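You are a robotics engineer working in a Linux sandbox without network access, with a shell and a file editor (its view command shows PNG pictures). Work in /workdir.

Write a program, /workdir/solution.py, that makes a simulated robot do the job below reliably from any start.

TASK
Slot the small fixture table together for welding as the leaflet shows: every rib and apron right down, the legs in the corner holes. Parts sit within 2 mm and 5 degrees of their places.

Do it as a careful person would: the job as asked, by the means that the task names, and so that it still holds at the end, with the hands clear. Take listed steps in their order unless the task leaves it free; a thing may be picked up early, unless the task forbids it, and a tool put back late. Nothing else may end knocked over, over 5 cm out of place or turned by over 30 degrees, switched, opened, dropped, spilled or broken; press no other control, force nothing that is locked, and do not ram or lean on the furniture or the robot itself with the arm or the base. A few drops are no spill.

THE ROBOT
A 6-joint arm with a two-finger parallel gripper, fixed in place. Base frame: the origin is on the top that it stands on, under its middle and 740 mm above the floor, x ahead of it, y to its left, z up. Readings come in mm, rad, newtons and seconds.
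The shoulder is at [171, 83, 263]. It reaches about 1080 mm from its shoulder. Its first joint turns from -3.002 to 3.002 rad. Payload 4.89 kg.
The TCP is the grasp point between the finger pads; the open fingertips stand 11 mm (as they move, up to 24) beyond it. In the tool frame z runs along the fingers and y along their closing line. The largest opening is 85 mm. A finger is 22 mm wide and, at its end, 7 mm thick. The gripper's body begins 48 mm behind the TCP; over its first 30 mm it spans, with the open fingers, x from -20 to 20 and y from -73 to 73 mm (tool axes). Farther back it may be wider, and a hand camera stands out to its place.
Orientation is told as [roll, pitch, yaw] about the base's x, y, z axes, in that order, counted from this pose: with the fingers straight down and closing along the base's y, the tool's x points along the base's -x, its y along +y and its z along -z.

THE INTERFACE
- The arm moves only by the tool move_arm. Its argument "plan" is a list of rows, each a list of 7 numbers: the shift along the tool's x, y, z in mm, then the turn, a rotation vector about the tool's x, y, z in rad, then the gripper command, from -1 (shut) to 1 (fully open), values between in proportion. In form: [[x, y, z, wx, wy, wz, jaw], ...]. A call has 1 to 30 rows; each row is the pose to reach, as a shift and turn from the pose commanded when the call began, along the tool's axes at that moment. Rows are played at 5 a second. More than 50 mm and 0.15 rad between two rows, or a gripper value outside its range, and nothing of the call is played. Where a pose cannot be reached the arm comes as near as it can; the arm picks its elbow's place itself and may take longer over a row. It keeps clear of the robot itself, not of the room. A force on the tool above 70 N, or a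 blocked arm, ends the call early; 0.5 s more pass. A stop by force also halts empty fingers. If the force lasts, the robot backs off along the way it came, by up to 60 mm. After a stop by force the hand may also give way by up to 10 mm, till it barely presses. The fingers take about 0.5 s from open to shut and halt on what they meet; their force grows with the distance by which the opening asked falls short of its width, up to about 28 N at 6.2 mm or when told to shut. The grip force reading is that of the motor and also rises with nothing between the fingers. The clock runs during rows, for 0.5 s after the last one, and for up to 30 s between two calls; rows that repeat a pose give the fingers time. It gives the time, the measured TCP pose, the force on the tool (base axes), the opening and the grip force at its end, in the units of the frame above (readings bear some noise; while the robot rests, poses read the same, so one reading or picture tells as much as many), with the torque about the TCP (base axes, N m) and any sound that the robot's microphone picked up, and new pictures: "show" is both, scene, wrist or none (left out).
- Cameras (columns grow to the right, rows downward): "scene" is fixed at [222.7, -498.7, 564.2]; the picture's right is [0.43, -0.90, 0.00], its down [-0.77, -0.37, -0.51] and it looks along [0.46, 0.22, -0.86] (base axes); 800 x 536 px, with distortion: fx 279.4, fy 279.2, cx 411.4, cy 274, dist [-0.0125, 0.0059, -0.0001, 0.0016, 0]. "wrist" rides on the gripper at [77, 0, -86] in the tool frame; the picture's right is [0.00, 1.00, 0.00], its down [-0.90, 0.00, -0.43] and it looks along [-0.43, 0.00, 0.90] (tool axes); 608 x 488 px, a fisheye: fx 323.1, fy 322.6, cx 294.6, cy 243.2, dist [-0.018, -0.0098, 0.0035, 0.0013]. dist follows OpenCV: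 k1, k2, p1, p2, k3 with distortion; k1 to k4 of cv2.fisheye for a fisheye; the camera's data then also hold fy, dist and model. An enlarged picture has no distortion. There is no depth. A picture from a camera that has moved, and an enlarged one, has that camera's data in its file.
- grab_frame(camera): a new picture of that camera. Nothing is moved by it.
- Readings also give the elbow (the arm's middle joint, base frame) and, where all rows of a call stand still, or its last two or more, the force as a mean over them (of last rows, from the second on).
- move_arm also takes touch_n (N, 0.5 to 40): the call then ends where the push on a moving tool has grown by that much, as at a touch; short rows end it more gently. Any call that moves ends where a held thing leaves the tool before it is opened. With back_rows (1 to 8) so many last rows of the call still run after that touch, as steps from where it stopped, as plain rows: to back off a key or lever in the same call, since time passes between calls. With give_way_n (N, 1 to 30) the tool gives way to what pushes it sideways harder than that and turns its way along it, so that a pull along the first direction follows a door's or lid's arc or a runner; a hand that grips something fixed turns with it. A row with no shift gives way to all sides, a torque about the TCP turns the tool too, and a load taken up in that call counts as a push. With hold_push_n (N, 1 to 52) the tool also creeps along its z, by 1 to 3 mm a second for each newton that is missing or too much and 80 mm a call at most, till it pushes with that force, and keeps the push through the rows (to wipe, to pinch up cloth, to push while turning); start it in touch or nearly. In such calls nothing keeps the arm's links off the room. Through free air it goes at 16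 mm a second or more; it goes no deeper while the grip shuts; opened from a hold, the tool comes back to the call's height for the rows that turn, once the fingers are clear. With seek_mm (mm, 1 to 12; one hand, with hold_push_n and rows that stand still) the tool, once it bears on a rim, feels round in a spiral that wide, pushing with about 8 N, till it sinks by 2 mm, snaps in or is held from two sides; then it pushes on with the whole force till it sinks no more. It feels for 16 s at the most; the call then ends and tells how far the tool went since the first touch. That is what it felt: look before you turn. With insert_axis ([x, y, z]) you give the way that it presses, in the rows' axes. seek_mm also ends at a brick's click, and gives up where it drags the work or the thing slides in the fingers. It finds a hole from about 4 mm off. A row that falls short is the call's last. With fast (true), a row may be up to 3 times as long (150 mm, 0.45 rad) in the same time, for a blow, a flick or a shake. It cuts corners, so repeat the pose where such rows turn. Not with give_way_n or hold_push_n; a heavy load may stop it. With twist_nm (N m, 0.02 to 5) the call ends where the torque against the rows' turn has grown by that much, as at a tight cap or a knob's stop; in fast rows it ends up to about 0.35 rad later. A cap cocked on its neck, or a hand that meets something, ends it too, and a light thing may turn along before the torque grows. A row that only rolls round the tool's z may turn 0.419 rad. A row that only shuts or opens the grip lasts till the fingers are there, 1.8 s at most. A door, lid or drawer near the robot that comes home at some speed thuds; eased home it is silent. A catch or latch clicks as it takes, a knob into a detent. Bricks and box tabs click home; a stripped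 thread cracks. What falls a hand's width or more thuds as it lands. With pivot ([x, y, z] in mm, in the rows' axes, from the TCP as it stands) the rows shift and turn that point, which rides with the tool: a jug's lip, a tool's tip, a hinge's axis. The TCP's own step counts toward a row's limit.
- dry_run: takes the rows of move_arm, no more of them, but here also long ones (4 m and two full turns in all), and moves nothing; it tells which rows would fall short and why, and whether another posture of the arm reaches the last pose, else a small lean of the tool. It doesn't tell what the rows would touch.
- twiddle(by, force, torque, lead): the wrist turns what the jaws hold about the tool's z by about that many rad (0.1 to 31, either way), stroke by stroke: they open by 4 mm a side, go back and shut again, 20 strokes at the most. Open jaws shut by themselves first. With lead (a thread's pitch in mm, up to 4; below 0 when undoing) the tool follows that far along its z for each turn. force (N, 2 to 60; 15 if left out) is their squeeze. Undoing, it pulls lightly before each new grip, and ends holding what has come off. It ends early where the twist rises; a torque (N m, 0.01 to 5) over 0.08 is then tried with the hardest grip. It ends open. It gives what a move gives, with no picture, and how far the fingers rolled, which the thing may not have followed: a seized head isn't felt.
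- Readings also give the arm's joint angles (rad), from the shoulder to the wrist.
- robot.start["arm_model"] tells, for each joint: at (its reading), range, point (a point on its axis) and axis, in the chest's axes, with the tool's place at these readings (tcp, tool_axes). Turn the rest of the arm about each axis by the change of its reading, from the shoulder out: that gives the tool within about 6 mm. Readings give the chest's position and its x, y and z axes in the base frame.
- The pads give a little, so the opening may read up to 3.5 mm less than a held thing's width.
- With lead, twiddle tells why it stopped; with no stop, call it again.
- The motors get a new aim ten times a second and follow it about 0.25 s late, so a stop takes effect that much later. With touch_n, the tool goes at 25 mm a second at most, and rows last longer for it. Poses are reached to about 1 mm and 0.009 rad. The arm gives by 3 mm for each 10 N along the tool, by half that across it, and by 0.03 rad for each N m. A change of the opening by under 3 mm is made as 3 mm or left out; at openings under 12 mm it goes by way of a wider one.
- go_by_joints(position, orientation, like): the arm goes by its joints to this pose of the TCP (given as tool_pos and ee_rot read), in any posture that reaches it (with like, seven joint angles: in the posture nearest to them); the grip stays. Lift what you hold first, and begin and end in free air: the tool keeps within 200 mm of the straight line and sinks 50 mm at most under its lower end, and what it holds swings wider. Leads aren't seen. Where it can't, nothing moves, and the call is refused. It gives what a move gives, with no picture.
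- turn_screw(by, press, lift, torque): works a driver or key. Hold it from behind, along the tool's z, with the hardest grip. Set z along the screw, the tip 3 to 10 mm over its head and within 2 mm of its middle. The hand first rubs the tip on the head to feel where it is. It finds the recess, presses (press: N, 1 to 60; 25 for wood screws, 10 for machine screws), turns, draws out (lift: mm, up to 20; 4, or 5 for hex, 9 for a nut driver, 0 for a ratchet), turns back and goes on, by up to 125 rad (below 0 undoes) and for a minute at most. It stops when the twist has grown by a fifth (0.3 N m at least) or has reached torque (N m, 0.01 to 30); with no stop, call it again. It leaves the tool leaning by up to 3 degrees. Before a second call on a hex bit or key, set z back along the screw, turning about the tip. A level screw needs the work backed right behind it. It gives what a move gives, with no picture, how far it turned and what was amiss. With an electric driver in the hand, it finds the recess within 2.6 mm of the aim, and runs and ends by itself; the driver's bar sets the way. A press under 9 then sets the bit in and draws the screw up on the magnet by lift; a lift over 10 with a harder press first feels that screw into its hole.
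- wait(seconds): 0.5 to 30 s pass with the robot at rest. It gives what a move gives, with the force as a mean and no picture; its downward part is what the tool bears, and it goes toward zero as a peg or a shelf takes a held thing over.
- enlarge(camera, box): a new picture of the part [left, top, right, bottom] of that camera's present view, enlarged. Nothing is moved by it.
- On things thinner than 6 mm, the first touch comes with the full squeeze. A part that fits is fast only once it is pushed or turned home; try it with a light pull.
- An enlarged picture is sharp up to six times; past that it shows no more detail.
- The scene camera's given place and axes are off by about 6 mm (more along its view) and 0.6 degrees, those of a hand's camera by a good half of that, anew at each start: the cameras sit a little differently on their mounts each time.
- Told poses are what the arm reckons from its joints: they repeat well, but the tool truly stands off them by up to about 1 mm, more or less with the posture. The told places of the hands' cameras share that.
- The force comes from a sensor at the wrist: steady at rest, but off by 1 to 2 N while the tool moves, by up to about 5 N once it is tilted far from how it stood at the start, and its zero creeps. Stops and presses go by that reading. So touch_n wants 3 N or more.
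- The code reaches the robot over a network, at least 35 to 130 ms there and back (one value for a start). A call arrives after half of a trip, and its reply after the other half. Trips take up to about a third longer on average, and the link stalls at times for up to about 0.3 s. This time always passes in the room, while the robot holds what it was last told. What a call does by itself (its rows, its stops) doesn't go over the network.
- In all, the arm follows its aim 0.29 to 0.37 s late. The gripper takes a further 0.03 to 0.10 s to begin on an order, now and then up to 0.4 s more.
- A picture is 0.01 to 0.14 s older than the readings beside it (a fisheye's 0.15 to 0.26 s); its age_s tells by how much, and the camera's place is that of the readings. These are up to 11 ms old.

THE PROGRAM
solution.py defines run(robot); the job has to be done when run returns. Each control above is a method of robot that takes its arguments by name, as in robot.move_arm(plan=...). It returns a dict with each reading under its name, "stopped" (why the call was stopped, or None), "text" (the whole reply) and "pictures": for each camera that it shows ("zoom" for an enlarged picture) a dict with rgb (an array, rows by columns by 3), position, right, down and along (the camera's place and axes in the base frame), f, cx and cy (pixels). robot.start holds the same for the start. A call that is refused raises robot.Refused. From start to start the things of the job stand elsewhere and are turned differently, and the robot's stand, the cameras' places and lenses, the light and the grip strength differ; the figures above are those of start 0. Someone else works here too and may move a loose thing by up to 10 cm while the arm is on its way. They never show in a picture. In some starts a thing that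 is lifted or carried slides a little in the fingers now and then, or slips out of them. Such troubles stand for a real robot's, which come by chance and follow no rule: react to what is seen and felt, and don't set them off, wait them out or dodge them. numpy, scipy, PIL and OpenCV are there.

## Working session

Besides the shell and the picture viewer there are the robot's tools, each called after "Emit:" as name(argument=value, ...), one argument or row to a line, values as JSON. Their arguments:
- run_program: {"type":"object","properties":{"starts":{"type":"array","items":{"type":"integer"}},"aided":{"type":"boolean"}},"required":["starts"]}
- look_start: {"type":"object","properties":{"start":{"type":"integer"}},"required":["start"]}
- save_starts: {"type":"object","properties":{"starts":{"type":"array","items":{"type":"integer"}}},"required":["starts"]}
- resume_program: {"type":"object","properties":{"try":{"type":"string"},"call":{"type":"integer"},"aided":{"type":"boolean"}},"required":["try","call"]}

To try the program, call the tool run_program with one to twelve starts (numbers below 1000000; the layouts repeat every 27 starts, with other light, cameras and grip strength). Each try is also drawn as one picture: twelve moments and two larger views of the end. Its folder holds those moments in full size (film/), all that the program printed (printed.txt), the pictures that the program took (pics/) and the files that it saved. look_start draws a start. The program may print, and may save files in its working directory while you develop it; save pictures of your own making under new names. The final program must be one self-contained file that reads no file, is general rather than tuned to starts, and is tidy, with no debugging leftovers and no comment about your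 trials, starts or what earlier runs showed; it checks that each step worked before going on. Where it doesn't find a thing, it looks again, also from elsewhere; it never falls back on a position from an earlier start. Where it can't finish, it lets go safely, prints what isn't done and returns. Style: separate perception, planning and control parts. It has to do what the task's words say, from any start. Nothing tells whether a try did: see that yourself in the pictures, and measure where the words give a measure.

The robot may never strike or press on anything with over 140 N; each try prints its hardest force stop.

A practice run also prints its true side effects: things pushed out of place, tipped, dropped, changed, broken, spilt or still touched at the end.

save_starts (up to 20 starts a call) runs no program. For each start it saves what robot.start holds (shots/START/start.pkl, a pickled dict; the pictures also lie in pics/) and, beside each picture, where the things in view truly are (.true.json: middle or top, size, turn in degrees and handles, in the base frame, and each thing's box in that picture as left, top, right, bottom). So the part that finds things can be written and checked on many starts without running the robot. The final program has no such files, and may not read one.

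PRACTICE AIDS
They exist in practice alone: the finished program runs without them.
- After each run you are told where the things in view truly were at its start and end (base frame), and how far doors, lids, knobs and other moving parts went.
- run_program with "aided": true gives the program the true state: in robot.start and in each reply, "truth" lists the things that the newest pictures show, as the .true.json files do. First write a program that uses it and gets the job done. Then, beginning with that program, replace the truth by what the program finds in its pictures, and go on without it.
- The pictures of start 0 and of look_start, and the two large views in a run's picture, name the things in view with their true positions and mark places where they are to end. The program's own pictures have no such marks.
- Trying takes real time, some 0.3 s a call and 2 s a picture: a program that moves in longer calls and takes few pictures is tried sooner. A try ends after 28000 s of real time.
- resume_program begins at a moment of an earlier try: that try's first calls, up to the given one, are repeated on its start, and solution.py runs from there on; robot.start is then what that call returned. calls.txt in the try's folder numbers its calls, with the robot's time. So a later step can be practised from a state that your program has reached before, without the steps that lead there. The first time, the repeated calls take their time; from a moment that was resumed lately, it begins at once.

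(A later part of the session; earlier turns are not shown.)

```bash
cd /workdir; cat src/80_job.py
```

```text
# ======================================================================================
# Control: the job
# ======================================================================================

MOST_TRIES = 20  # for one place on the plate, steps on the way included
MOST_SETBACKS = 8  # in a row
SLIDE_ROOM = 20.0  # what a held thing may have slid down before it is looked at


class Job:
    def __init__(self, robot):
        self.arm = Arm(robot)
        self.reach = self.arm.reach
        self.scout = Scout(self.arm)
        self.shaken = False  # something may have struck the work since it was last checked
        self.setbacks = 0  # in a row
        self.chance = np.random.default_rng(0)

    def whim(self):
        """A random cost that grows with the setbacks, so that a plan that fails is not simply repeated."""
        return self.chance.uniform(0, 0.4 * max(self.setbacks - 1, 0))

    @property
    def bench(self):
        return self.scout.bench

    def open_steps(self):
        """What is still to be put in, in the leaflet's order: (kind, place), with no kind for a leg."""
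        steps = [(kind, place) for kind in LEAFLET_ORDER for place in kind.places]
        steps += [(None, hole) for hole in CORNER_HOLES]
        done = {**self.bench.seated, **self.bench.set_legs} if self.bench else {}
        return [step for step in steps if step[1] not in done]

    def carry_out(self):
        if not any(self.attempt(self.scout.get_bearings) for _ in range(2)):
            return
        tries = collections.Counter()
        while steps := self.open_steps():
            tries[len(steps)] += 1
            if tries[len(steps)] > MOST_TRIES or self.setbacks >= MOST_SETBACKS:
                return
            self.attempt(self.advance)

    def attempt(self, action):
        try:
            action()
            self.setbacks = 0
            return True
        except (Setback, ValueError) as setback:  # a fit with nothing to go on raises the latter
            print(f"Setback: {setback}.")
            self.shaken = True
            self.setbacks += 1
            self.let_go()
            return False

    def let_go(self):
        """Sets down what the hand holds, if anything, and draws the hand back."""
        arm = self.arm
        if arm.opening == 0:
            self.scout.note(arm.pose.position)
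        with contextlib.suppress(Setback):
            if arm.held_width:
                arm.feel(arm.aim.shifted(-arm.aim.position[2] * UP), 5, step=2.5)
        with contextlib.suppress(Setback):
            if arm.opening == 0:
                arm.open(min(arm.gap + 12, FULL_GAP))
            ways_out = (arm.aim.backed(APPROACH), arm.aim.shifted(APPROACH * UP), arm.aim.backed(APPROACH / 2))
            arm.feel(next((hand for hand in ways_out if self.reach.allows(hand, 1)), arm.aim), 15)

    def advance(self):
        """Brings the record up to date and takes the next open step a stage further."""
        self.scout.glance_at_legs()
        self.scout.search_legs()
        self.scout.search_parts()
        if self.shaken:
            self.check_work()
        for kind, place in self.open_steps()[:1]:
            if clutter := self.bench.clutter():
                self.advance_part(clutter, kind, place)
            elif kind:
                parts = sorted((part for part in self.bench.parts if part.kind is kind), key=lambda part: part.racked)
                self.advance_part(parts, kind, place)
            else:
                self.advance_leg()
        if not self.open_steps():
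            self.check_legs()

    def check_work(self):
        """Goes over all that has been put in; nothing is given up for lost while a stray part or a leg hides it."""
        cluttered = bool(self.bench.clutter())
        hidden = cluttered or any(self.bench.over_plate(middle_of(leg)) for leg in self.bench.all_legs())
        for place, part in list(self.bench.seated.items()):
            if not self.press_home(part) and not hidden:
                self.unseat(place)
        self.check_legs()
        self.shaken = cluttered

    # ---- ribs and aprons ----

    def advance_part(self, parts, kind, place):
        """Puts one of these parts in this place for its kind, or brings one to where it can be taken for that."""
        actions = [lambda part: part.kind is kind and self.seat_part(part, place), self.lay_on_edge, self.shove_part]
        for action in reversed(actions) if self.setbacks in (3, 6) else actions:
            if any(map(action, parts)):
                return
        for part in parts:
            self.scout.forget_near(part)
        raise Setback("no part that is wanted lies where it can be grasped")

    def seat_part(self, part, place):
        """Takes a part straight to its place; tells whether there is a way to do so."""
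        bench = self.bench
        solids = bench.solids(but=[part, *bench.legs])
        move = plan_seating(self.reach, part, bench.seat(part.kind, place), solids, self.whim)
        if move and not self.make_way(part, move):
            self.slot_in(part.kind, place, self.take_part(part, move.grip), move.target)
            if not self.press_home(bench.seated[place]):
                self.unseat(place)
        return bool(move)

    def lay_on_edge(self, part):
        """Lays a stray part flat over the bench's edge, to be taken anew; tells whether there is a way to do so."""
        arm, bench = self.arm, self.bench
        edge = not part.racked and self.scout.find_edge(part)
        move = edge and plan_laying(self.reach, part, edge, bench.solids(but=[part, *bench.legs]), self.whim)
        if move and not self.make_way(part, move):
            held = self.take_part(part, move.grip)
            hand = move.target @ held.inverse()
            arm.travel(hand.shifted(30 * UP), bench.solids(), load=part_balls(part.kind, held))
            arm.feel(hand.shifted(-3 * UP), 4, step=2.5)
            self.release(move.grip.gap, move.grip.approach)
            self.scout.note(move.target.backed(BODY_HEIGHT / 2).position)
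        return bool(move)

    def shove_part(self, part):
        """Slides a stray part a little aside; tells whether there is a way to do so."""
        shove = not part.racked and plan_part_shove(self.reach, part, self.bench.solids(but=[part]), self.whim)
        if shove:
            self.arm.travel(shove.hand.backed(APPROACH), self.bench.solids(), 0.0)
            self.scout.forget_near(part)
            self.push(shove)
            self.shaken |= self.bench.over_plate(part.pose.position)
        return bool(shove)

    def make_way(self, part, move):
        """Puts a leg aside that is in the way of this move; tells whether there was one."""
        leg = leg_in_the_way(self.bench.legs, part, move)
        if fresh := leg and self.scout.reinspect_leg(leg):
            self.park(fresh)
        return bool(leg)

    def take_part(self, part, grip):
        """Grasps and lifts a part; returns its pose in the hand."""
        arm, pose = self.arm, part.pose
        arm.travel((pose @ grip.hand).backed(80 if part.racked else grip.approach), self.bench.solids(), grip.gap)
        self.scout.forget_near(part)
        if part.racked:
            pose, share = fit_racked_part([arm.look(AHEAD_BOX)], part.kind, pose)
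            if share < 0.55:
                raise Setback(f"the {part.kind.name} has left its rack")
        if grip.width == THICKNESS:
            self.reach_for(pose @ grip.hand)
            arm.grip([THICKNESS])
            held = between_pads(arm.pose.inverse() @ pose)
        else:
            self.touch_down(pose @ grip.hand, max(fingertip(grip.width) - fingertip(grip.gap), 1.5))
            arm.grip([BODY_HEIGHT, BODY_HEIGHT + TAB_HEIGHT])
            held = grip.hand.inverse().backed((grip.width - arm.gap) / 2)
        lifted = arm.aim.shifted(25 * UP)
        if arm.feel(lifted, 20) and arm.feel(lifted, 15):  # the first stop may only be the grip's own strain easing
            raise Setback(f"the {part.kind.name} is stuck")
        return held

    def touch_down(self, hand, retreat):
        """Brings the fingers to this pose, or to `retreat` short of what their tips meet there."""
        self.reach_for(hand.backed(4))
        if self.arm.feel(hand.backed(-retreat - 1.5), 3.5, step=1.5):
            self.arm.move(self.arm.aim.backed(retreat))

    def push(self, shove):
        """Lowers the shut fingers off the end of a lying thing and slides it along."""
        arm = self.arm
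        self.touch_down(shove.hand, 1.5)
        start = arm.pose.position
        arm.feel(arm.aim.shifted(shove.shift + SHOVE_RUN_UP * unit(shove.shift)), 12)
        gone = np.linalg.norm(arm.pose.position - start)
        arm.move(arm.aim.shifted(-4 * unit(shove.shift)).backed(APPROACH), step=15)
        if gone < SHOVE_RUN_UP + 5:
            raise Setback("a stray thing does not slide")

    def reach_for(self, hand):
        """Brings the open fingers along their length to this pose, stopping at a touch."""
        self.arm.settle(hand.backed(np.linalg.norm(hand.position - self.arm.aim.position)))
        if self.arm.feel(hand, 5) and np.linalg.norm(self.arm.pose.position - hand.position) > 3:
            raise Setback("a finger met something on the way to a grasp")

    def slot_in(self, kind, place, held, target):
        """Lowers the held part into its place and lets go of it."""
        arm, bench = self.arm, self.bench
        hanging = 4 + (TAB_HEIGHT if kind.lengthwise else BODY_HEIGHT)
        standing = 3.0 if kind.lengthwise else NOTCH_DEPTH - 1
        for _ in range(3):
            arm.travel((target @ held.inverse()).shifted((hanging + SLIDE_ROOM) * UP), bench.solids(),
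                       load=part_balls(kind, held))
            view = arm.look(AHEAD_BOX)
            pose, share = fit_held_part(view, kind, arm.pose @ held)
            if share < 0.6:
                raise Setback(f"the {kind.name} is not in the hand as it was grasped")
            held = arm.pose.inverse() @ pose
            hand = target.shifted(plate_as_seen(view, bench.plate).centre - bench.plate.centre) @ held.inverse()
            arm.settle(hand.shifted(hanging * UP))
            if self.lower(hand, 7, (2,)) < standing:
                break
        self.release(PART_GAP)
        bench.seated[place] = Part(kind, target)

    def set_down(self, hand, force):
        """Lowers the hand till what it holds touches down, at this pose or somewhat below it."""
        if not self.arm.feel(hand.shifted(-5 * UP), force, step=3):
            self.arm.feel(hand.shifted(-SLIDE_ROOM * UP), force, step=2.5)

    def lower(self, hand, force, seeks):
        """Lowers the hand to this pose, feeling this widely for the way in; returns how far above it the hand stays."""
        def height():
            return self.arm.pose.position[2] - hand.position[2]

        self.set_down(hand, force)
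        for seek in seeks:
            before = np.inf
            while 1.5 < height() < before - 2:
                before = height()
                self.arm.seek_down(force + 4, seek)
        return height()

    def release(self, gap, back=APPROACH):
        self.arm.open(gap)
        self.arm.move(self.arm.aim.backed(back), step=15)

    def press_home(self, part):
        """Tells whether a part is right down in its place, after righting it and pressing on it if need be."""
        ends = np.outer((-0.5, 0.5), [part.kind.length, 0, 0])
        may_lean = all(other.kind.lengthwise for other in self.bench.seated.values())
        forces = [15, 25, 35]
        while True:
            pose = self.scout.gauge(part)
            rises = (pose.carry(ends) - part.pose.carry(ends))[:, 2] if pose else np.full(2, np.inf)
            if rises.max() < SEATED_WITHIN and (rises.min() > -SEATED_WITHIN or not may_lean):
                return True
            if may_lean:
                may_lean = False
                self.right(part)
            elif not (pose and forces and self.press(part, pose.carry(0.74 * ends)[np.argmax(rises)], forces.pop(0))):
                return False

    def right(self, part):
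        """Shuts the fingers on a seated part and so sets it upright."""
        if grip := plan_righting(self.reach, part, self.bench.solids(but=[part])):
            hand = part.pose @ grip.hand
            self.arm.travel(hand.backed(APPROACH + 10), self.bench.solids(), grip.gap)
            self.arm.settle(hand.backed(APPROACH + 10))
            if not self.arm.feel(hand, 5):
                self.arm.open(0.0)
            self.release(grip.gap)

    def press(self, part, point, force):
        """Presses on this point of a part's top edge, if the hand gets there; tells whether it did."""
        if hand := plan_press(self.reach, part.pose, point, self.bench.solids(but=[part])):
            self.arm.travel(hand.shifted(35 * UP), self.bench.solids(), 0.0)
            self.arm.feel(hand.shifted((part.pose.position[2] - point[2] - force / 3) * UP), force, step=2.5)
            self.arm.move(hand.shifted(35 * UP), step=15)
        return bool(hand)

    def unseat(self, place):
        part = self.bench.seated.pop(place)
        self.scout.note(part.pose.position)
        raise Setback(f"a {part.kind.name} is not down in its place")

    # ---- legs ----

    def advance_leg(self):
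        """Puts a leg in a hole, or brings one to where it can be taken for that."""
        bench = self.bench
        if not bench.legs:
            raise Setback("no leg was found")
        for known in legs_in_turn(bench):
            leg = self.scout.reinspect_leg(known)
            if not leg:
                raise Setback("a leg is no longer where it was")
            hole = choose_hole(bench, leg)
            socket = bench.socket(hole)
            if stands_in(leg, socket):
                bench.legs.remove(leg)
            elif plan := plan_leg_move(self.reach, leg, socket, bench.solids(but=[leg])):
                self.set_leg(leg, *plan)
            else:
                continue
            bench.set_legs[hole] = socket
            self.check_leg(hole)
            return
        self.park(*bench.legs)

    def park(self, *legs):
        """Moves one of these legs to a free place, or else slides one out from beside what hems it in."""
        actions = [self.put_aside, self.shove_leg]
        for action in reversed(actions) if self.setbacks in (2, 4, 6) else actions:
            if any(map(action, legs)):
                return
        raise Setback("a leg cannot be grasped where it is")

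    def put_aside(self, leg):
        """Takes a leg to a free place; tells whether there is a way to do so."""
        if plan := plan_parking(self.reach, self.bench, leg):
            grip, start, target = plan
            self.put_down_leg(self.take_leg(leg, grip, start), target)
            self.bench.legs.append(target)
            self.scout.reinspect_leg(target)
        return bool(plan)

    def shove_leg(self, leg):
        """Slides a lying leg lengthwise; tells whether there is a way to do so."""
        if shove := plan_leg_shove(self.reach, leg, self.bench.solids(but=[leg]), self.whim):
            self.arm.travel(shove.hand.backed(APPROACH), self.bench.solids(), 0.0)
            self.bench.legs.remove(leg)
            self.scout.note(leg.position + shove.shift)
            self.push(shove)
        return bool(shove)

    def take_leg(self, leg, grip, start):
        """Grasps and lifts a leg, which lies at `start` as spun for the grip; returns its pose in the hand."""
        arm, hand = self.arm, start @ grip.hand
        arm.travel(hand.backed(APPROACH), self.bench.solids(), grip.gap)
        self.bench.legs.remove(leg)
        self.scout.note(leg.position)
        self.reach_for(hand)
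        arm.grip([grip.width])
        arm.move(arm.aim.shifted(20 * UP), step=12)
        return grip.hand.inverse()

    def bring_leg(self, held, target, height):
        """Brings the held leg to this height over `target`; returns its pose in the hand as seen there."""
        arm = self.arm
        arm.travel((target @ held.inverse()).shifted((height + SLIDE_ROOM) * UP), self.bench.solids(),
                   load=leg_balls(held), low=True)
        held = fit_held_leg(arm.look(HELD_BOX), arm.pose, held)
        arm.settle((target @ held.inverse()).shifted((height + SLIDE_ROOM / 2) * UP))
        return held

    def put_down_leg(self, held, target):
        held = self.bring_leg(held, target, 0)
        self.set_down(target @ held.inverse(), 4)
        self.release(LEG_RELEASE_GAP)

    def set_leg(self, leg, grip, start, socket):
        """Takes a leg to its hole; puts it back if it does not get down between the ribs."""
        held = self.take_leg(leg, grip, start)
        for _ in range(2):
            held = self.bring_leg(held, socket, BODY_HEIGHT + TAB_HEIGHT)
            if self.lower(socket @ held.inverse(), 6, (4, 9)) < BODY_HEIGHT / 2:
                self.release(LEG_RELEASE_GAP)
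                return
        self.put_down_leg(held, start)
        self.bench.legs.append(leg)
        raise Setback("something is in the way of a leg")

    def check_leg(self, hole):
        socket = self.bench.set_legs.pop(hole)
        leg = self.scout.inspect_leg(socket)
        if leg and stands_in(leg, socket):
            self.bench.set_legs[hole] = socket
            return
        self.bench.legs += [leg] if leg else []
        self.scout.note(socket.position)
        raise Setback("a leg is not down in its hole")

    def check_legs(self):
        """Looks at all legs that have been set, and more closely at any that seems amiss."""
        views = self.scout.look_round(self.bench.plate.at(0, 0, 60), 270, 2, WIDE_BOX) if self.bench.set_legs else []
        for hole, socket in list(self.bench.set_legs.items()):
            if not ((leg := fit_set_leg(views, socket)) and stands_in(leg, socket)):
                self.check_leg(hole)

    def finish(self):
        with contextlib.suppress(Setback):
            if self.arm.held_width:
                self.let_go()
            self.arm.move(raised(self.reach, self.arm.aim, 250))
        missing = [f"{kind.name if kind else 'leg'} at {place}" for kind, place in self.open_steps()]
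        print("Not done: " + ", ".join(missing) + "." if missing else "The table is slotted together.")


def run(robot):
    job = Job(robot)
    job.carry_out()
    job.finish()
```

```bash
cd /workdir; cat src/65_grasp.py
```

```text
# ======================================================================================
# Planning: grasps
# ======================================================================================

PART_GAP = 17.0  # opening that passes between the parts in a rack
LEG_GAP = 38.0
LEG_RELEASE_GAP = 33.0
APPROACH = 45.0
OVERHANG = 14.5  # of a flat part over the bench's edge
GRASP_MARGIN = 1.5
SHOVE_RUN_UP = 8.0


@dataclass(eq=False)
class Grip:
    """A way to hold a thing: the hand's pose in the thing's frame, the opening before, and its drawbacks."""
    hand: Pose
    gap: float
    width: float
    cost: float = 0.0
    seats: bool = False  # a part held so can go straight into its place
    approach: float = APPROACH


@dataclass(eq=False)
class Move:
    """A grip on a part, and the pose that the part is to get by it."""
    grip: Grip
    target: Pose


@dataclass(eq=False)
class Shove:
    """The pose of the shut hand just off one end of a lying thing, and how that thing is to slide."""
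    hand: Pose
    shift: np.ndarray


def flipped(pose):
    """The same place for a part, end for end."""
    return pose.nudged([0, 0, 0, 0, 0, np.pi])


def face_grips(kind):
    """Grips on a part's faces, from its top edge or its bottom edge."""
    best_lean = 0.17 if kind.lengthwise else -0.08  # lets the camera gauge the held part
    sides = combinations((0, np.pi), (0, np.pi))
    for depth, along, lean, gap in combinations((30, 22, 15, 11.5, 8), (0, -6, 6, -25, 25, -50, 50),
                                                (0.17, 0.06, -0.08, -0.25, 0.35), (PART_GAP, 11)):
        axes = hand_axes(0, lean)
        hand = Pose(np.array([along, 0, -depth]) - fingertip(THICKNESS) * axes[:, 2], axes)
        cost = (30 - depth) / 40 + abs(along) / 50 + abs(lean - best_lean) + (PART_GAP - gap) / 20
        for roll, yaw in sides:
            side = Pose(-BODY_HEIGHT * UP * (roll > 0), turn([roll, 0, 0]) @ turn(UP * yaw))
            seats = roll == 0 and abs(along) <= (25 if kind.lengthwise else 6)
            yield Grip(side @ hand, gap, THICKNESS, cost + 2 * (roll > 0), seats, depth + 15)


def pinch_grips(kind):
    """Grips across a flat part's width; the shut fingertips end level with its far face."""
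    offsets = np.array([0, 12, 25, 40, 55, *(kind.length / 2 - np.array([30, 20, 10, 3]))])
    for along, lean, skew, gap in combinations(np.unique([offsets, -offsets]), (0, -0.25, 0.25, -0.5, 0.5),
                                               (0, -0.25, 0.25), (58, 51)):
        on_tab = any(abs(along - tab) < 19 for tab in kind.tabs)
        width = BODY_HEIGHT + TAB_HEIGHT * on_tab
        axes = turn([skew, 0, 0]) @ hand_axes(0, lean)
        sink = THICKNESS / 2 - PAD_WIDTH / 2 * abs(np.sin(lean)) + width / 2 * abs(np.sin(skew))
        hand = Pose(np.array([along, 0, -sink]) - fingertip(width) * axes[:, 2], axes)
        cost = abs(along) / 50 + abs(lean) + 2 * abs(skew) + (58 - gap) / 25
        for roll, yaw in combinations((-np.pi / 2, np.pi / 2), (0, np.pi)):
            side = Pose(-width / 2 * UP, turn([roll, 0, 0]) @ turn(UP * yaw))
            if gap > width + 7:
                yield Grip(side @ hand, gap, width, cost)


def hand_fits(reach, hand, gap, solids, lift=0.0, approach=APPROACH):
    """Whether the open hand can come along its fingers to this pose, and then rise by `lift`."""
    way = hand.backed(np.array([0, 0.25, 0.6, 1]) * approach)
    return (reach.allows(way).all() and reach.allows(hand.shifted(lift * UP), 2)
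            and clearance(way, body_balls(gap), solids, reach).min() > GRASP_MARGIN)


def fitting_grips(reach, part, grips, solids, whim=lambda: 0.0):
    """Those of these grips, the best first, with which the hand gets to the part and shuts on nothing else.

    `whim` gives what to add to each grip's cost, to vary the choice.
    """
    def cost(grip):
        hand = part.pose @ grip.hand
        return (grip.cost + 2 * (not grip.seats) + 0.4 * tilt_of(-hand.axes[:, 2]) + 0.04 * abs(reach.roll(hand) + 0.5)
                + whim())

    for grip in sorted((grip for grip in grips if (part.pose @ grip.hand).axes[2, 2] < 0.1), key=cost):
        hand = part.pose @ grip.hand
        if (hand_fits(reach, hand, grip.gap, [*solids, part_solid(part)], 60, grip.approach)
                and clearance(hand.backed(2), body_balls(grip.width), solids) > 0):
            yield grip


def overhanging(place, outward):
    """The poses of a flat part over the bench's edge: top edge outward first, each with either face up."""
    for z, beyond in ((outward, OVERHANG), (-outward, OVERHANG - BODY_HEIGHT)):
        for x in (np.cross(UP, outward), np.cross(outward, UP)):
            yield Pose(place + beyond * outward + THICKNESS / 2 * UP, axes_of(x, z))


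def plan_seating(reach, part, seat, solids, whim):
    """The best way to bring a part straight to its seat, or None."""
    for grip in fitting_grips(reach, part, (grip for grip in face_grips(part.kind) if grip.seats), solids, whim):
        for target in sorted((seat, flipped(seat)), key=lambda pose: abs(reach.roll(pose @ grip.hand) + 0.5)):
            if hand_fits(reach, target @ grip.hand, PART_GAP, solids, 70):
                return Move(grip, target)
    return None


def plan_laying(reach, part, edge, solids, whim):
    """The best way to lay a part flat over the bench's edge, where it can be taken anew; or None."""
    for grip in fitting_grips(reach, part, [*face_grips(part.kind), *pinch_grips(part.kind)], solids, whim):
        for target in overhanging(*edge):
            hand = (target @ grip.hand).shifted(2 * UP * (grip.width > THICKNESS))
            if hand_fits(reach, hand, grip.gap, solids, 60, grip.approach):
                return Move(grip, target)
    return None


def pushing_hands(body, outward):
    """Poses of the shut hand just off this end of a long solid, the best first."""
    tip = body.pose.position + (max(body.half) + SHOVE_RUN_UP + 9) * outward
    for lean, aside, quarters in combinations((0, -0.3, 0.3), (0, -5, 5), (1, -1, 0, 2)):
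        axes = hand_axes(np.arctan2(outward[1], outward[0]) + quarters * np.pi / 2, lean)
        shift = aside * np.cross(UP, outward) + PAD_WIDTH / 2 * abs(lean) * UP
        yield Pose(tip + shift - fingertip(0) * axes[:, 2], axes)


def has_room(track, solids):
    """Whether a lying thing can slide on; `track` holds its balls as they are now and at each later stage."""
    room = np.array([(solid.distance(track[..., :3] + UP) - track[..., 3]).min(1) for solid in solids])
    return (room.min(1) >= np.minimum(room[:, 0], 0) - 1.5).all()


def shoves(reach, body, balls, solids):
    """The ways to slide a lying thing lengthwise; it is given as a solid and as balls."""
    for end, length in combinations((-1, 1), (20, 35, 55, 80, 110)):
        outward = end * body.pose.axes[:, np.argmax(body.half)]
        way = np.outer(np.linspace(0, -length, 12), unit(outward * [1, 1, 0]))
        if abs(outward[2]) > 0.7 or not has_room(balls + np.pad(way, ((0, 0), (0, 1)))[:, None], solids):
            continue
        for hand in pushing_hands(body, outward):
            hands = hand.backed(np.full(len(way), 2)).shifted(way * (1 + SHOVE_RUN_UP / length))
            if (hand_fits(reach, hand, 0.0, [*solids, body], 60) and reach.allows(hands).all()
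                    and clearance(hands, body_balls(0.0), solids, reach).min() > 0.5):
                yield Shove(hand, way[-1])
                break


def plan_part_shove(reach, part, solids, whim):
    """A push that slides a part out from beside whatever keeps the fingers off it, or None."""
    def cost(shove):
        middles = (grip for grip in pinch_grips(part.kind) if grip.cost < 2.2)
        easiest = next(fitting_grips(reach, Part(part.kind, part.pose.shifted(shove.shift)), middles, solids), None)
        return (easiest.cost if easiest else 4) + np.linalg.norm(shove.shift) / 100 + 3 * whim()

    return min(shoves(reach, part_solid(part), part_balls(part.kind, part.pose), solids), key=cost, default=None)


def plan_leg_shove(reach, leg, solids, whim):
    """The same for a leg."""
    flanks = Pose(leg.position, axes_about(leg.axes[:, 2])).carry(combinations((-28, 28), [0], np.arange(-70, 0, 10)))

    def cost(shove):
        hemmed = np.any([solid.distance(flanks + shove.shift) < 8 for solid in solids], 0).reshape(2, -1).any(0)
        return 4 * hemmed.mean() + np.linalg.norm(shove.shift) / 100 + 3 * whim()

    return min(shoves(reach, leg_solid(leg), leg_balls(leg), solids), key=cost, default=None)


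def plan_righting(reach, part, solids):
    """A wide grip by which the fingers set a part upright that leans in its slots, or None."""
    grips = (replace(grip, gap=28) for grip in face_grips(part.kind) if grip.gap == PART_GAP)
    return next(fitting_grips(reach, part, grips, solids), None)


def between_pads(held):
    """The pose in the hand that the flat pads leave a part in."""
    x = unit(held.axes[:, 0] * [1, 0, 1])
    return Pose(held.position * [1, 0, 1], axes_of(x, np.cross(x, [0, np.sign(held.axes[1, 1]), 0])))


def leg_in_the_way(legs, part, move):
    """A loose leg that the hand or the part would come too near in this move, or None."""
    balls = np.concatenate([body_balls(move.grip.gap), part_balls(part.kind, move.grip.hand.inverse())])
    ways = [(pose @ move.grip.hand).shifted(np.outer(np.arange(0, 100, 15), UP)) for pose in (part.pose, move.target)]
    for leg in legs:
        if min(clearance(way, balls, [leg_solid(leg)]).min() for way in ways) < 7:
            return leg
    return None


def plan_press(reach, pose, point, solids):
    """The hand's pose with its shut fingertips on this point of a part's top edge, or None."""
    along = np.arctan2(*pose.axes[1::-1, 0])
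    hands = [Pose(point + fingertip(0) * UP, hand_axes(along + eighths * np.pi / 4))
             for eighths in (2, -2, 1, -1, 3, -3)]
    return next((hand for hand in hands if hand_fits(reach, hand.shifted(4 * UP), 0.0, solids)), None)


def choose_edge(reach, bench, part):
    """A free place on the bench's front edge where a level hand can take this part, and the way outward; or None."""
    places, outward = bench.ground.front_edge()
    patch = combinations(np.arange(-70, 1, 10), np.arange(-130, 131, 10), [4]) @ bench.ground.frame.axes.T
    grips = [grip for grip in face_grips(part.kind) if grip.approach < OVERHANG + 15][:4]
    for place in sorted(places, key=lambda place: np.linalg.norm(place - bench.plate.centre)):
        free = (min(solid.distance(place + patch).min() for solid in bench.things([part])) > 15
                and bench.ground.distance(place + patch).min() > 3.9
                and bench.ground.holds(place + patch + 15 * outward).all())
        poses = list(overhanging(place + 6 * outward, outward))[:2]
        if free and all(any(hand_fits(reach, pose @ grip.hand, grip.gap, bench.solids([part]), 150, grip.approach)
                            for grip in grips if grip.seats) for pose in poses):
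            return place, outward
    return None


def legs_in_turn(bench):
    """The loose legs in the order to take them: those on the work, then the standing ones, the nearest first."""
    return sorted(bench.legs, key=lambda leg: (not bench.over_plate(leg.position), leg.axes[2, 2] < 0.9,
                                               np.linalg.norm(leg.position - bench.plate.centre)))


def choose_hole(bench, leg):
    """The nearest free hole for a leg on the work; else the farthest, so that no later leg has to pass over it."""
    holes = sorted((hole for hole in CORNER_HOLES if hole not in bench.set_legs),
                   key=lambda hole: np.linalg.norm(bench.plate.at(*hole) - leg.position))
    return holes[0 if bench.over_plate(leg.position) else -1]


def leg_grips(level):
    """Grips on a leg, for a move in which it is tilted by at most the angle `level`."""
    depths = np.arange(3.0, LEG_LENGTH - SPIGOT_HEIGHT)
    tip = fingertip(2 * LEG_RADIUS)
    for slant in np.radians(np.arange(-135, 136, 15)):
        axes = hand_axes(0, slant)
        for depth, overlap in combinations((10, 16, 24, 32, 40, 48, 58, 68), (-3, 0, 3, 8, 13)):
            hand = Pose(-depth * UP - (tip - overlap) * axes[:, 2], axes)
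            x, _, z = hand.inverse().carry(np.outer(depths, -UP)).T
            touching = depths[(np.abs(x) < PAD_WIDTH / 2) & (z < tip - 2) & (z > tip - 36)]
            if len(touching) >= 8:
                weakness = (12 + np.sin(level) * abs(touching.mean() - 39)) / len(touching)
                if weakness < 2.6:
                    yield Grip(hand, LEG_GAP, 2 * LEG_RADIUS, weakness)


def best_spin(reach, leg, hand, gap, solids):
    """The leg's pose, spun about its axis, that best suits this hand on it, and its cost; or None."""
    spins = np.outer(np.radians(np.arange(0, 360, 7.5)), UP)
    legs = leg @ Pose(np.zeros_like(spins), turn(spins))
    hands = legs @ hand
    usable = (hands.axes[:, 2, 2] < -0.45) & reach.allows(hands) & reach.allows(hands.backed(APPROACH))
    usable &= reach.allows(hands.shifted(60 * UP), 2)
    if usable.any():
        usable[usable] = clearance(hands[usable], body_balls(2 * LEG_RADIUS)[::2], solids) > 1
    if not usable.any():
        return None
    legs, hands = legs[usable], hands[usable]
    room = np.min([clearance(hands.backed(back), body_balls(gap), solids, reach)
                   for back in (0, APPROACH / 2, APPROACH)], 0)
    cost = (tilt_of(-hands.axes[..., 2]) + 2 * np.abs(hands.axes[:, 2, 1]) + 0.06 * np.abs(reach.roll(hands))
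            + 2 / np.clip(room, 3, 30) + 0.3 * ~reach.allows(hands.shifted(100 * UP), 25))
    cost[room < 2.5] = np.inf
    return (legs[np.argmin(cost)], cost.min()) if np.isfinite(cost.min()) else None


def plan_leg_move(reach, leg, target, solids, skew=0.0):
    """The best grip to take a leg and set it down at `target`, and both poses as spun for it; or None.

    With `skew`, the fingers shut askew on a lying leg and so turn it about its middle first.
    """
    turned = Pose(middle_of(leg), turn(UP * skew) @ leg.axes).backed(-LEG_LENGTH / 2)
    if skew and not has_room(np.array([leg_balls(leg), leg_balls(turned)]), solids):
        return None
    gap = LEG_GAP + 28 * abs(skew)
    tilts = tilt_of(np.array([leg.axes[:, 2], target.axes[:, 2]]))

    def least_cost(grip):
        return grip.cost + np.abs(tilt_of(-grip.hand.axes[:, 2]) - tilts).sum()

    best, lowest = None, np.inf
    for grip in sorted(leg_grips(min(tilts.max(), np.pi / 2)), key=least_cost):
        if least_cost(grip) + 0.3 >= lowest:
            break
        if clearance(turned @ grip.hand, body_balls(gap), [leg_solid(leg)]) < 2:
            continue
        pick = best_spin(reach, turned, grip.hand, gap, solids)
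        place = pick and best_spin(reach, target, grip.hand, LEG_RELEASE_GAP, solids)
        if place and grip.cost + pick[1] + place[1] < lowest:
            best, lowest = (replace(grip, gap=gap), pick[0], place[0]), grip.cost + pick[1] + place[1]
    return best


def parking_places(reach, bench, leg):
    """Free places for a leg, well away from the plate and the racks, the handiest first."""
    places = bench.ground.open_places(62)
    room = np.min([solid.distance(places + 20 * UP) for solid in bench.things(but=[leg])], 0)
    cost = (np.abs(np.linalg.norm((places - reach.shoulder)[:, :2], axis=1) - 560) - 2 * np.minimum(room, 130)
            + 0.3 * np.linalg.norm(places - leg.position, axis=1))
    return places[best_apart(places, (cost.max(initial=0) + 1 - cost) * (room > 65), 100, 2)]


def plan_parking(reach, bench, leg):
    """A move that puts a leg aside, upright if it can or else lying ready to be raised; or None."""
    solids = bench.solids(but=[leg])
    places = parking_places(reach, bench, leg)
    targets = [Pose(place + LEG_LENGTH * UP, np.eye(3)) for place in places]
    for place, angle in itertools.product(places, (0, 0.8, -0.8, 1.6, -1.6)):
        axis = heading(reach.bearing(place) + angle)
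        targets.append(Pose(place + LEG_RADIUS * UP + LEG_LENGTH / 2 * axis, axes_about(axis)))
    skews = (0, -0.3, 0.3, -0.6, 0.6) if tilt_of(leg.axes[:, 2]) > 1.2 else (0,)
    plans = (plan_leg_move(reach, leg, target, solids, skew) for skew in skews for target in targets)
    return next(filter(None, plans), None)
```

```bash
cd /workdir; cat src/75_scout.py
```

```text
# ======================================================================================
# Control: looking about
# ======================================================================================

WIDE_BOX = (125, 60, 465, 400)
SIDE_BOX = (140, 90, 450, 370)
CLOSE_BOX = (185, 130, 405, 350)
AHEAD_BOX = (175, 0, 415, 320)
HELD_BOX = (145, 90, 445, 390)
LOOKOUT_HEIGHT = 370.0
# Places to survey the bench from, as (u, v) of the plate.
SURVEY = ((-400, -70), (-250, -150), (-80, -50), (110, -130), (300, -40))
WIDER_SURVEY = ((480, -130), (200, 80), (-20, -200), (-230, 80), (-420, -190), (-520, 40))


class Scout:
    """Moves the hand camera about and keeps the record of the bench up to date."""

    def __init__(self, arm):
        self.arm, self.reach = arm, arm.reach
        self.bench = None
        self.leads = []  # where things have lately been lost sight of, the latest first

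    def note(self, place):
        """Keeps a place in mind for the next search."""
        self.leads = [place, *(lead for lead in self.leads if np.linalg.norm(lead - place) > 60)][:4]

    def look_from(self, hand, box=None):
        """A picture from this hand pose, or from as near to it as the arm gets."""
        with contextlib.suppress(OutOfReach):
            self.arm.travel(hand, self.bench.solids(), FULL_GAP)
        return self.arm.look(box)

    def look_at(self, target, distance, yaws, leans, box=None):
        """A picture from the first of these hand poses that can be taken up, or None."""
        hands = viewpoints(self.reach, self.bench.solids(), target, distance, yaws, leans)
        return self.look_from(hands[0], box) if len(hands.position) else None

    def look_round(self, target, distance, count, box):
        hands = spread_viewpoints(self.reach, self.bench.solids(), target, distance, count, self.arm.aim)
        return [self.look_from(hand, box) for hand in hands]

    def overview(self, target):
        """A list of one wide picture from high above, or of none."""
        yaws = self.reach.bearing(target) - np.array([2.6, 1.6, 0])
        for distance in (380, 340, 300):
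            if view := self.look_at(target, distance, yaws, (0.44, 0.55, 0.3)):
                return [view]
        return []

    def survey(self, places):
        return [view for place in places for view in self.overview(self.bench.plate.at(*place))]

    def rise(self):
        """Lifts the hand over everything on the bench; an arm that stands hard by the mast first edges away."""
        arm = self.arm
        for _ in range(6):
            way = [arm.aim, *self.reach.way_from_mast(arm.aim)]
            try:
                arm.move(*way, raised(self.reach, way[-1], LOOKOUT_HEIGHT))
                break
            except OutOfReach:
                arm.move(self.reach.swung(arm.aim, 0.04))
        arm.open(FULL_GAP)

    def find_plate(self):
        """Finds the plate with the scene camera, or else from lookouts on an arc round the robot."""
        self.rise()
        axis = self.reach.shoulder * [1, 1, 0]
        plate = find_plate(self.arm.look_at_scene(), axis, 900)
        bearings = iter(np.arange(MAST_BEARING + 0.5, 1.5, 0.4))
        while not plate:
            if (bearing := next(bearings, None)) is None:
                raise Setback("the top plate is nowhere to be seen")
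            self.arm.move(Pose(axis + 590 * heading(bearing) + LOOKOUT_HEIGHT * UP, hand_axes(bearing + 0.9, 0.3)))
            plate = find_plate(self.arm.look(), self.arm.pose.position, 400)
        return self.facing_robot(plate)

    def facing_robot(self, plate):
        """The plate, counted so that its v points to the robot's side."""
        away = (self.reach.shoulder - plate.centre) @ heading(plate.yaw + np.pi / 2) < 0
        return Plate(plate.centre, plate.yaw + np.pi * away)

    def face_leaflet(self):
        """A picture of the plate and the leaflet behind it; puts the plate's place right."""
        plate = self.bench.plate
        yaws = plate.yaw - np.pi / 2 + np.array([0, -0.3, 0.3])
        view = self.look_at(plate.at(0, 150), 460, yaws, (0.65, 0.55, 0.45))
        if not (plate := view and find_plate(view, plate.centre, 120)):
            raise Setback("the hand camera does not show the top plate")
        self.bench = Bench(self.facing_robot(plate))
        return view

    def calibrate(self):
        """Fits the camera's mount and the plate's exact place to close pictures from four sides."""
        plate, views = self.bench.plate, []
        for distance in (260, 230):
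            for quarter, (u, v) in enumerate(((50, 0), (-40, -30), (30, 30), (-50, -30))):
                yaws = plate.yaw - quarter * np.pi / 2 + np.array([0, -0.3, 0.3, -0.6, 0.6])
                views.append(self.look_at(plate.at(u, v), distance, yaws, (0.21, 0.35), WIDE_BOX))
            views = [view for view in views if view]
            if len(views) >= 3:
                mount, fitted, share = calibrate(views, plate)
                if share > 0.5:
                    return mount, fitted
        raise Setback("the hand camera could not be calibrated on the plate")

    def get_bearings(self):
        """Finds the plate, the racks and the legs."""
        self.bench = Bench(self.find_plate())
        views = [self.face_leaflet(), *self.survey(SURVEY)]
        leaflet = find_leaflet(views, self.bench.plate)
        self.bench.fixtures += leaflet
        self.bench.ground.add(views, self.bench.things())
        self.arm.mount, plate = self.calibrate()
        for view in views:
            view.set_mount(self.arm.mount)
        self.bench = Bench(plate)
        rows = [[Part(kinds[0], pose) for pose in find_rack(views, plate, kinds)] for kinds in RACKS]
        self.bench.fixtures += leaflet + [solid for row in rows for solid in rack_solids(row)]
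        self.bench.ground.add(views, self.bench.things())
        for kinds, row in zip(RACKS, rows):
            self.read_rack(kinds, [part.pose for part in row])
        self.add_legs(views)
        self.note(plate.centre)

    def side_views(self, pose, target, distance, leans):
        """Pictures of a part from one side and, if asked for, from the other; the handier side comes first."""
        across = np.arctan2(*pose.axes[1::-1, 1])
        for yaw in sorted((across, across + np.pi), key=lambda yaw: abs(wrap(yaw - self.reach.bearing(target) + 0.5))):
            if view := self.look_at(target, distance, yaw + np.array([0, 0.3, -0.3]), leans, SIDE_BOX):
                yield view

    def read_rack(self, kinds, poses):
        """Tells the ribs from the aprons in a rack by the holes that show from the side."""
        rib, apron = kinds
        middle = np.mean([pose.position for pose in poses], 0) - 15 * UP
        parts = []
        for view in self.side_views(poses[0], middle, 300, (-0.15, -0.05)):
            fits = [fit_racked_part([view], rib, pose) for pose in poses]
            found = [Part(apron if hole_support(view, apron, pose) > 0.17 else rib, pose, True)
                     for pose, share in fits if share > 0.35]
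            counts = collections.Counter(part.kind for part in found)
            if len(found) > len(parts) and all(counts[kind] <= len(kind.places) for kind in kinds):
                parts = found
            if len(parts) == len(poses):
                break
        self.bench.parts += parts

    def is_new_leg(self, caps):
        """Whether the cap of a leg that is not yet known could be at these places."""
        free = [solid.distance(caps) > 4 for solid in self.bench.things()]
        return np.all([self.bench.ground.holds(caps), *free], 0)

    def inspect_leg(self, guess):
        """The leg that is at or near this pose, as close pictures show it; or None."""
        def wanted(caps):
            return (leg_solid(guess).distance(caps) < 38) & self.is_new_leg(caps)

        views = self.look_round(guess.backed(30).position, 240, 2, CLOSE_BOX)
        if len(views) < 2:
            return None
        leg = None
        if self.bench.over_plate(guess.position) and tilt_of(guess.axes[:, 2]) < 0.1:
            leg = fit_set_leg(views, Pose(np.array([*guess.position[:2], LEG_LENGTH]), np.eye(3)))
        leg = leg or surest_leg(views, guess, wanted, self.bench.knows)
        if self.bench.over_plate(middle_of(guess)):
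            leg = leg or surest_among_ribs(self.without_work(views), [(guess.position, guess.axes[:, 2])])
        else:
            self.bench.ground.add(views, [*self.bench.things(), *([leg_solid(leg)] if leg else [])])
        return leg if leg and not self.bench.knows(leg) else None

    def without_work(self, views):
        """These pictures with the top edges of the seated parts and the known legs hidden."""
        tops = [[*point, 3.2] for part in self.bench.seated.values()
                for point in part.pose.carry(combinations(span(part.kind.length / 2, 2), [0], [0]))]
        balls = np.concatenate([np.reshape(tops, (-1, 4)), *(leg_balls(leg)[:3] for leg in self.bench.all_legs())])
        for view in views:
            view.hide(balls[:, :3], balls[:, 3])
        return views

    def add_legs(self, views):
        """Has a close look at what these pictures show as legs, till all legs are known."""
        for guess, support in find_legs(views, self.is_new_leg) if len(views) > 1 else ():
            if self.bench.missing_legs() and support > 0.3 and self.is_new_leg(guess.position):
                if leg := self.inspect_leg(guess):
                    self.bench.legs.append(leg)

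    def reinspect_leg(self, leg):
        """Replaces a loose leg's record by a fresh one, which it returns; None if the leg is gone."""
        self.bench.legs.remove(leg)
        if fresh := self.inspect_leg(leg):
            self.bench.legs.append(fresh)
        else:
            self.note(leg.position)
        return fresh

    def glance_at_legs(self):
        """Makes sure that the loose legs are still where they were."""
        legs = list(self.bench.legs)
        if not legs:
            return
        caps, axes = np.array([leg.position for leg in legs]), np.array([leg.axes[:, 2] for leg in legs])
        middle = (caps.min(0) + caps.max(0)) * [0.5, 0.5, 0]
        yaws = self.reach.bearing(middle) - self.reach.roll(self.arm.aim) + sorted(span(3, 0.5), key=abs)
        hands = viewpoints(self.reach, self.bench.solids(), middle, 400, yaws, (0.3, 0.44, 0.15))
        hand = max(hands, key=lambda hand: in_sight(hand, caps).sum(), default=None)
        supports = leg_support([self.look_from(hand)], caps, axes, 1.5) if hand else np.zeros(len(legs))
        for leg, support in zip(legs, supports):
            if support < 0.3:
                self.reinspect_leg(leg)

    def forget_near(self, part):
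        """Strikes a loose part from the record, with all stray ones that may shift when it is moved."""
        points = part.pose.carry(part_points(part.kind))
        for other in list(self.bench.parts):
            if other is part or not other.racked and part_solid(other).distance(points).min() < 25:
                self.bench.parts.remove(other)
                self.note(other.pose.backed(BODY_HEIGHT / 2).position)

    def search_places(self):
        """Places to search: the leads, then round the latest, then all over the bench."""
        leads = [lead * [1, 1, 0] for lead in self.leads]
        near = [leads[0] + 130 * heading(angle) for angle in np.arange(4) * np.pi / 2]
        far = [self.bench.plate.at(u, v, -PLATE_TOP) for u in np.arange(-450, 451, 180) for v in (60, -120)]
        far.sort(key=lambda place: np.linalg.norm(place - leads[0]))
        return [place + 20 * UP for place in (*leads, *filter(self.bench.ground.holds, near + far))]

    def search_legs(self):
        """Looks for the legs that are not accounted for, in ever wider circles."""
        searches = (lambda: self.add_legs(self.look_round(self.search_places()[0], 300, 3, WIDE_BOX)),
                    self.search_work,
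                    lambda: self.add_legs(self.survey(SURVEY)),
                    lambda: self.add_legs(self.survey(WIDER_SURVEY)))
        for search in searches:
            if self.bench.missing_legs():
                search()

    def search_work(self):
        """Looks for a leg that has fallen between the ribs or onto them."""
        bench = self.bench
        views = self.look_round(bench.plate.at(0, 0, 50), 300, 3, WIDE_BOX) if bench.seated else []
        guess = len(views) > 1 and find_leg_among_ribs(self.without_work(views), bench.plate, bench.things())
        if leg := guess and self.inspect_leg(guess):
            bench.legs.append(leg)

    def search_parts(self):
        """Looks for the ribs and aprons that are not accounted for."""
        for place in self.search_places():
            while self.bench.missing_kinds() and (part := self.find_part_near(place)):
                self.bench.take_in(part)

    def find_part_near(self, place):
        """A missing part that lies near this place, or None."""
        def best_fit(views, *others):
            kinds = self.bench.missing_kinds() if len(views) > 1 else ()
            fits = [(kind, *find_stray_part(views, kind, known)) for kind in kinds]
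            return max((*fits, *others), key=lambda fit: fit[2], default=(None, None, 0))

        known = [self.bench.fixtures[0], *map(part_solid, self.bench.all_parts())]
        views = self.look_round(place, 300, 3, WIDE_BOX)
        kind, pose, share = best_fit(views)
        if share > 0.45 and np.linalg.norm((middle := pose.backed(BODY_HEIGHT / 2).position) - place) > 45:
            views = self.look_round(middle, 300, 3, WIDE_BOX) or views
            kind, pose, share = best_fit(views, (kind, *fit_part(views, kind, pose, STRAY_DOUBT)))
        if share < 0.68:
            return None
        self.bench.ground.add(views, [*self.bench.things(), part_solid(Part(kind, pose))])
        return Part(kind, pose)

    def find_edge(self, part):
        """A free place on the bench's front edge, measured closely, and the way outward; or None."""
        if edge := choose_edge(self.reach, self.bench, part):
            place, outward = edge
            yaws = np.arctan2(outward[1], outward[0]) + np.array([0, 0.4, -0.4])
            view = self.look_at(place, 260, yaws, (0.25, 0.1), SIDE_BOX)
            if edge := view and fit_bench_edge(view, place, outward):
                self.bench.ground.rim = edge
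                return edge
        return None

    def gauge(self, part):
        """The pose of a part that was put in its seat, as a picture from the side shows it; or None."""
        for view in self.side_views(part.pose, part.pose.position, 260, (-0.2, -0.1)):
            shift = plate_as_seen(view, self.bench.plate).centre - self.bench.plate.centre
            pose, share = fit_seated_part(view, part.kind, part.pose.shifted(shift))
            if share > 0.5:
                return pose
        return None
```

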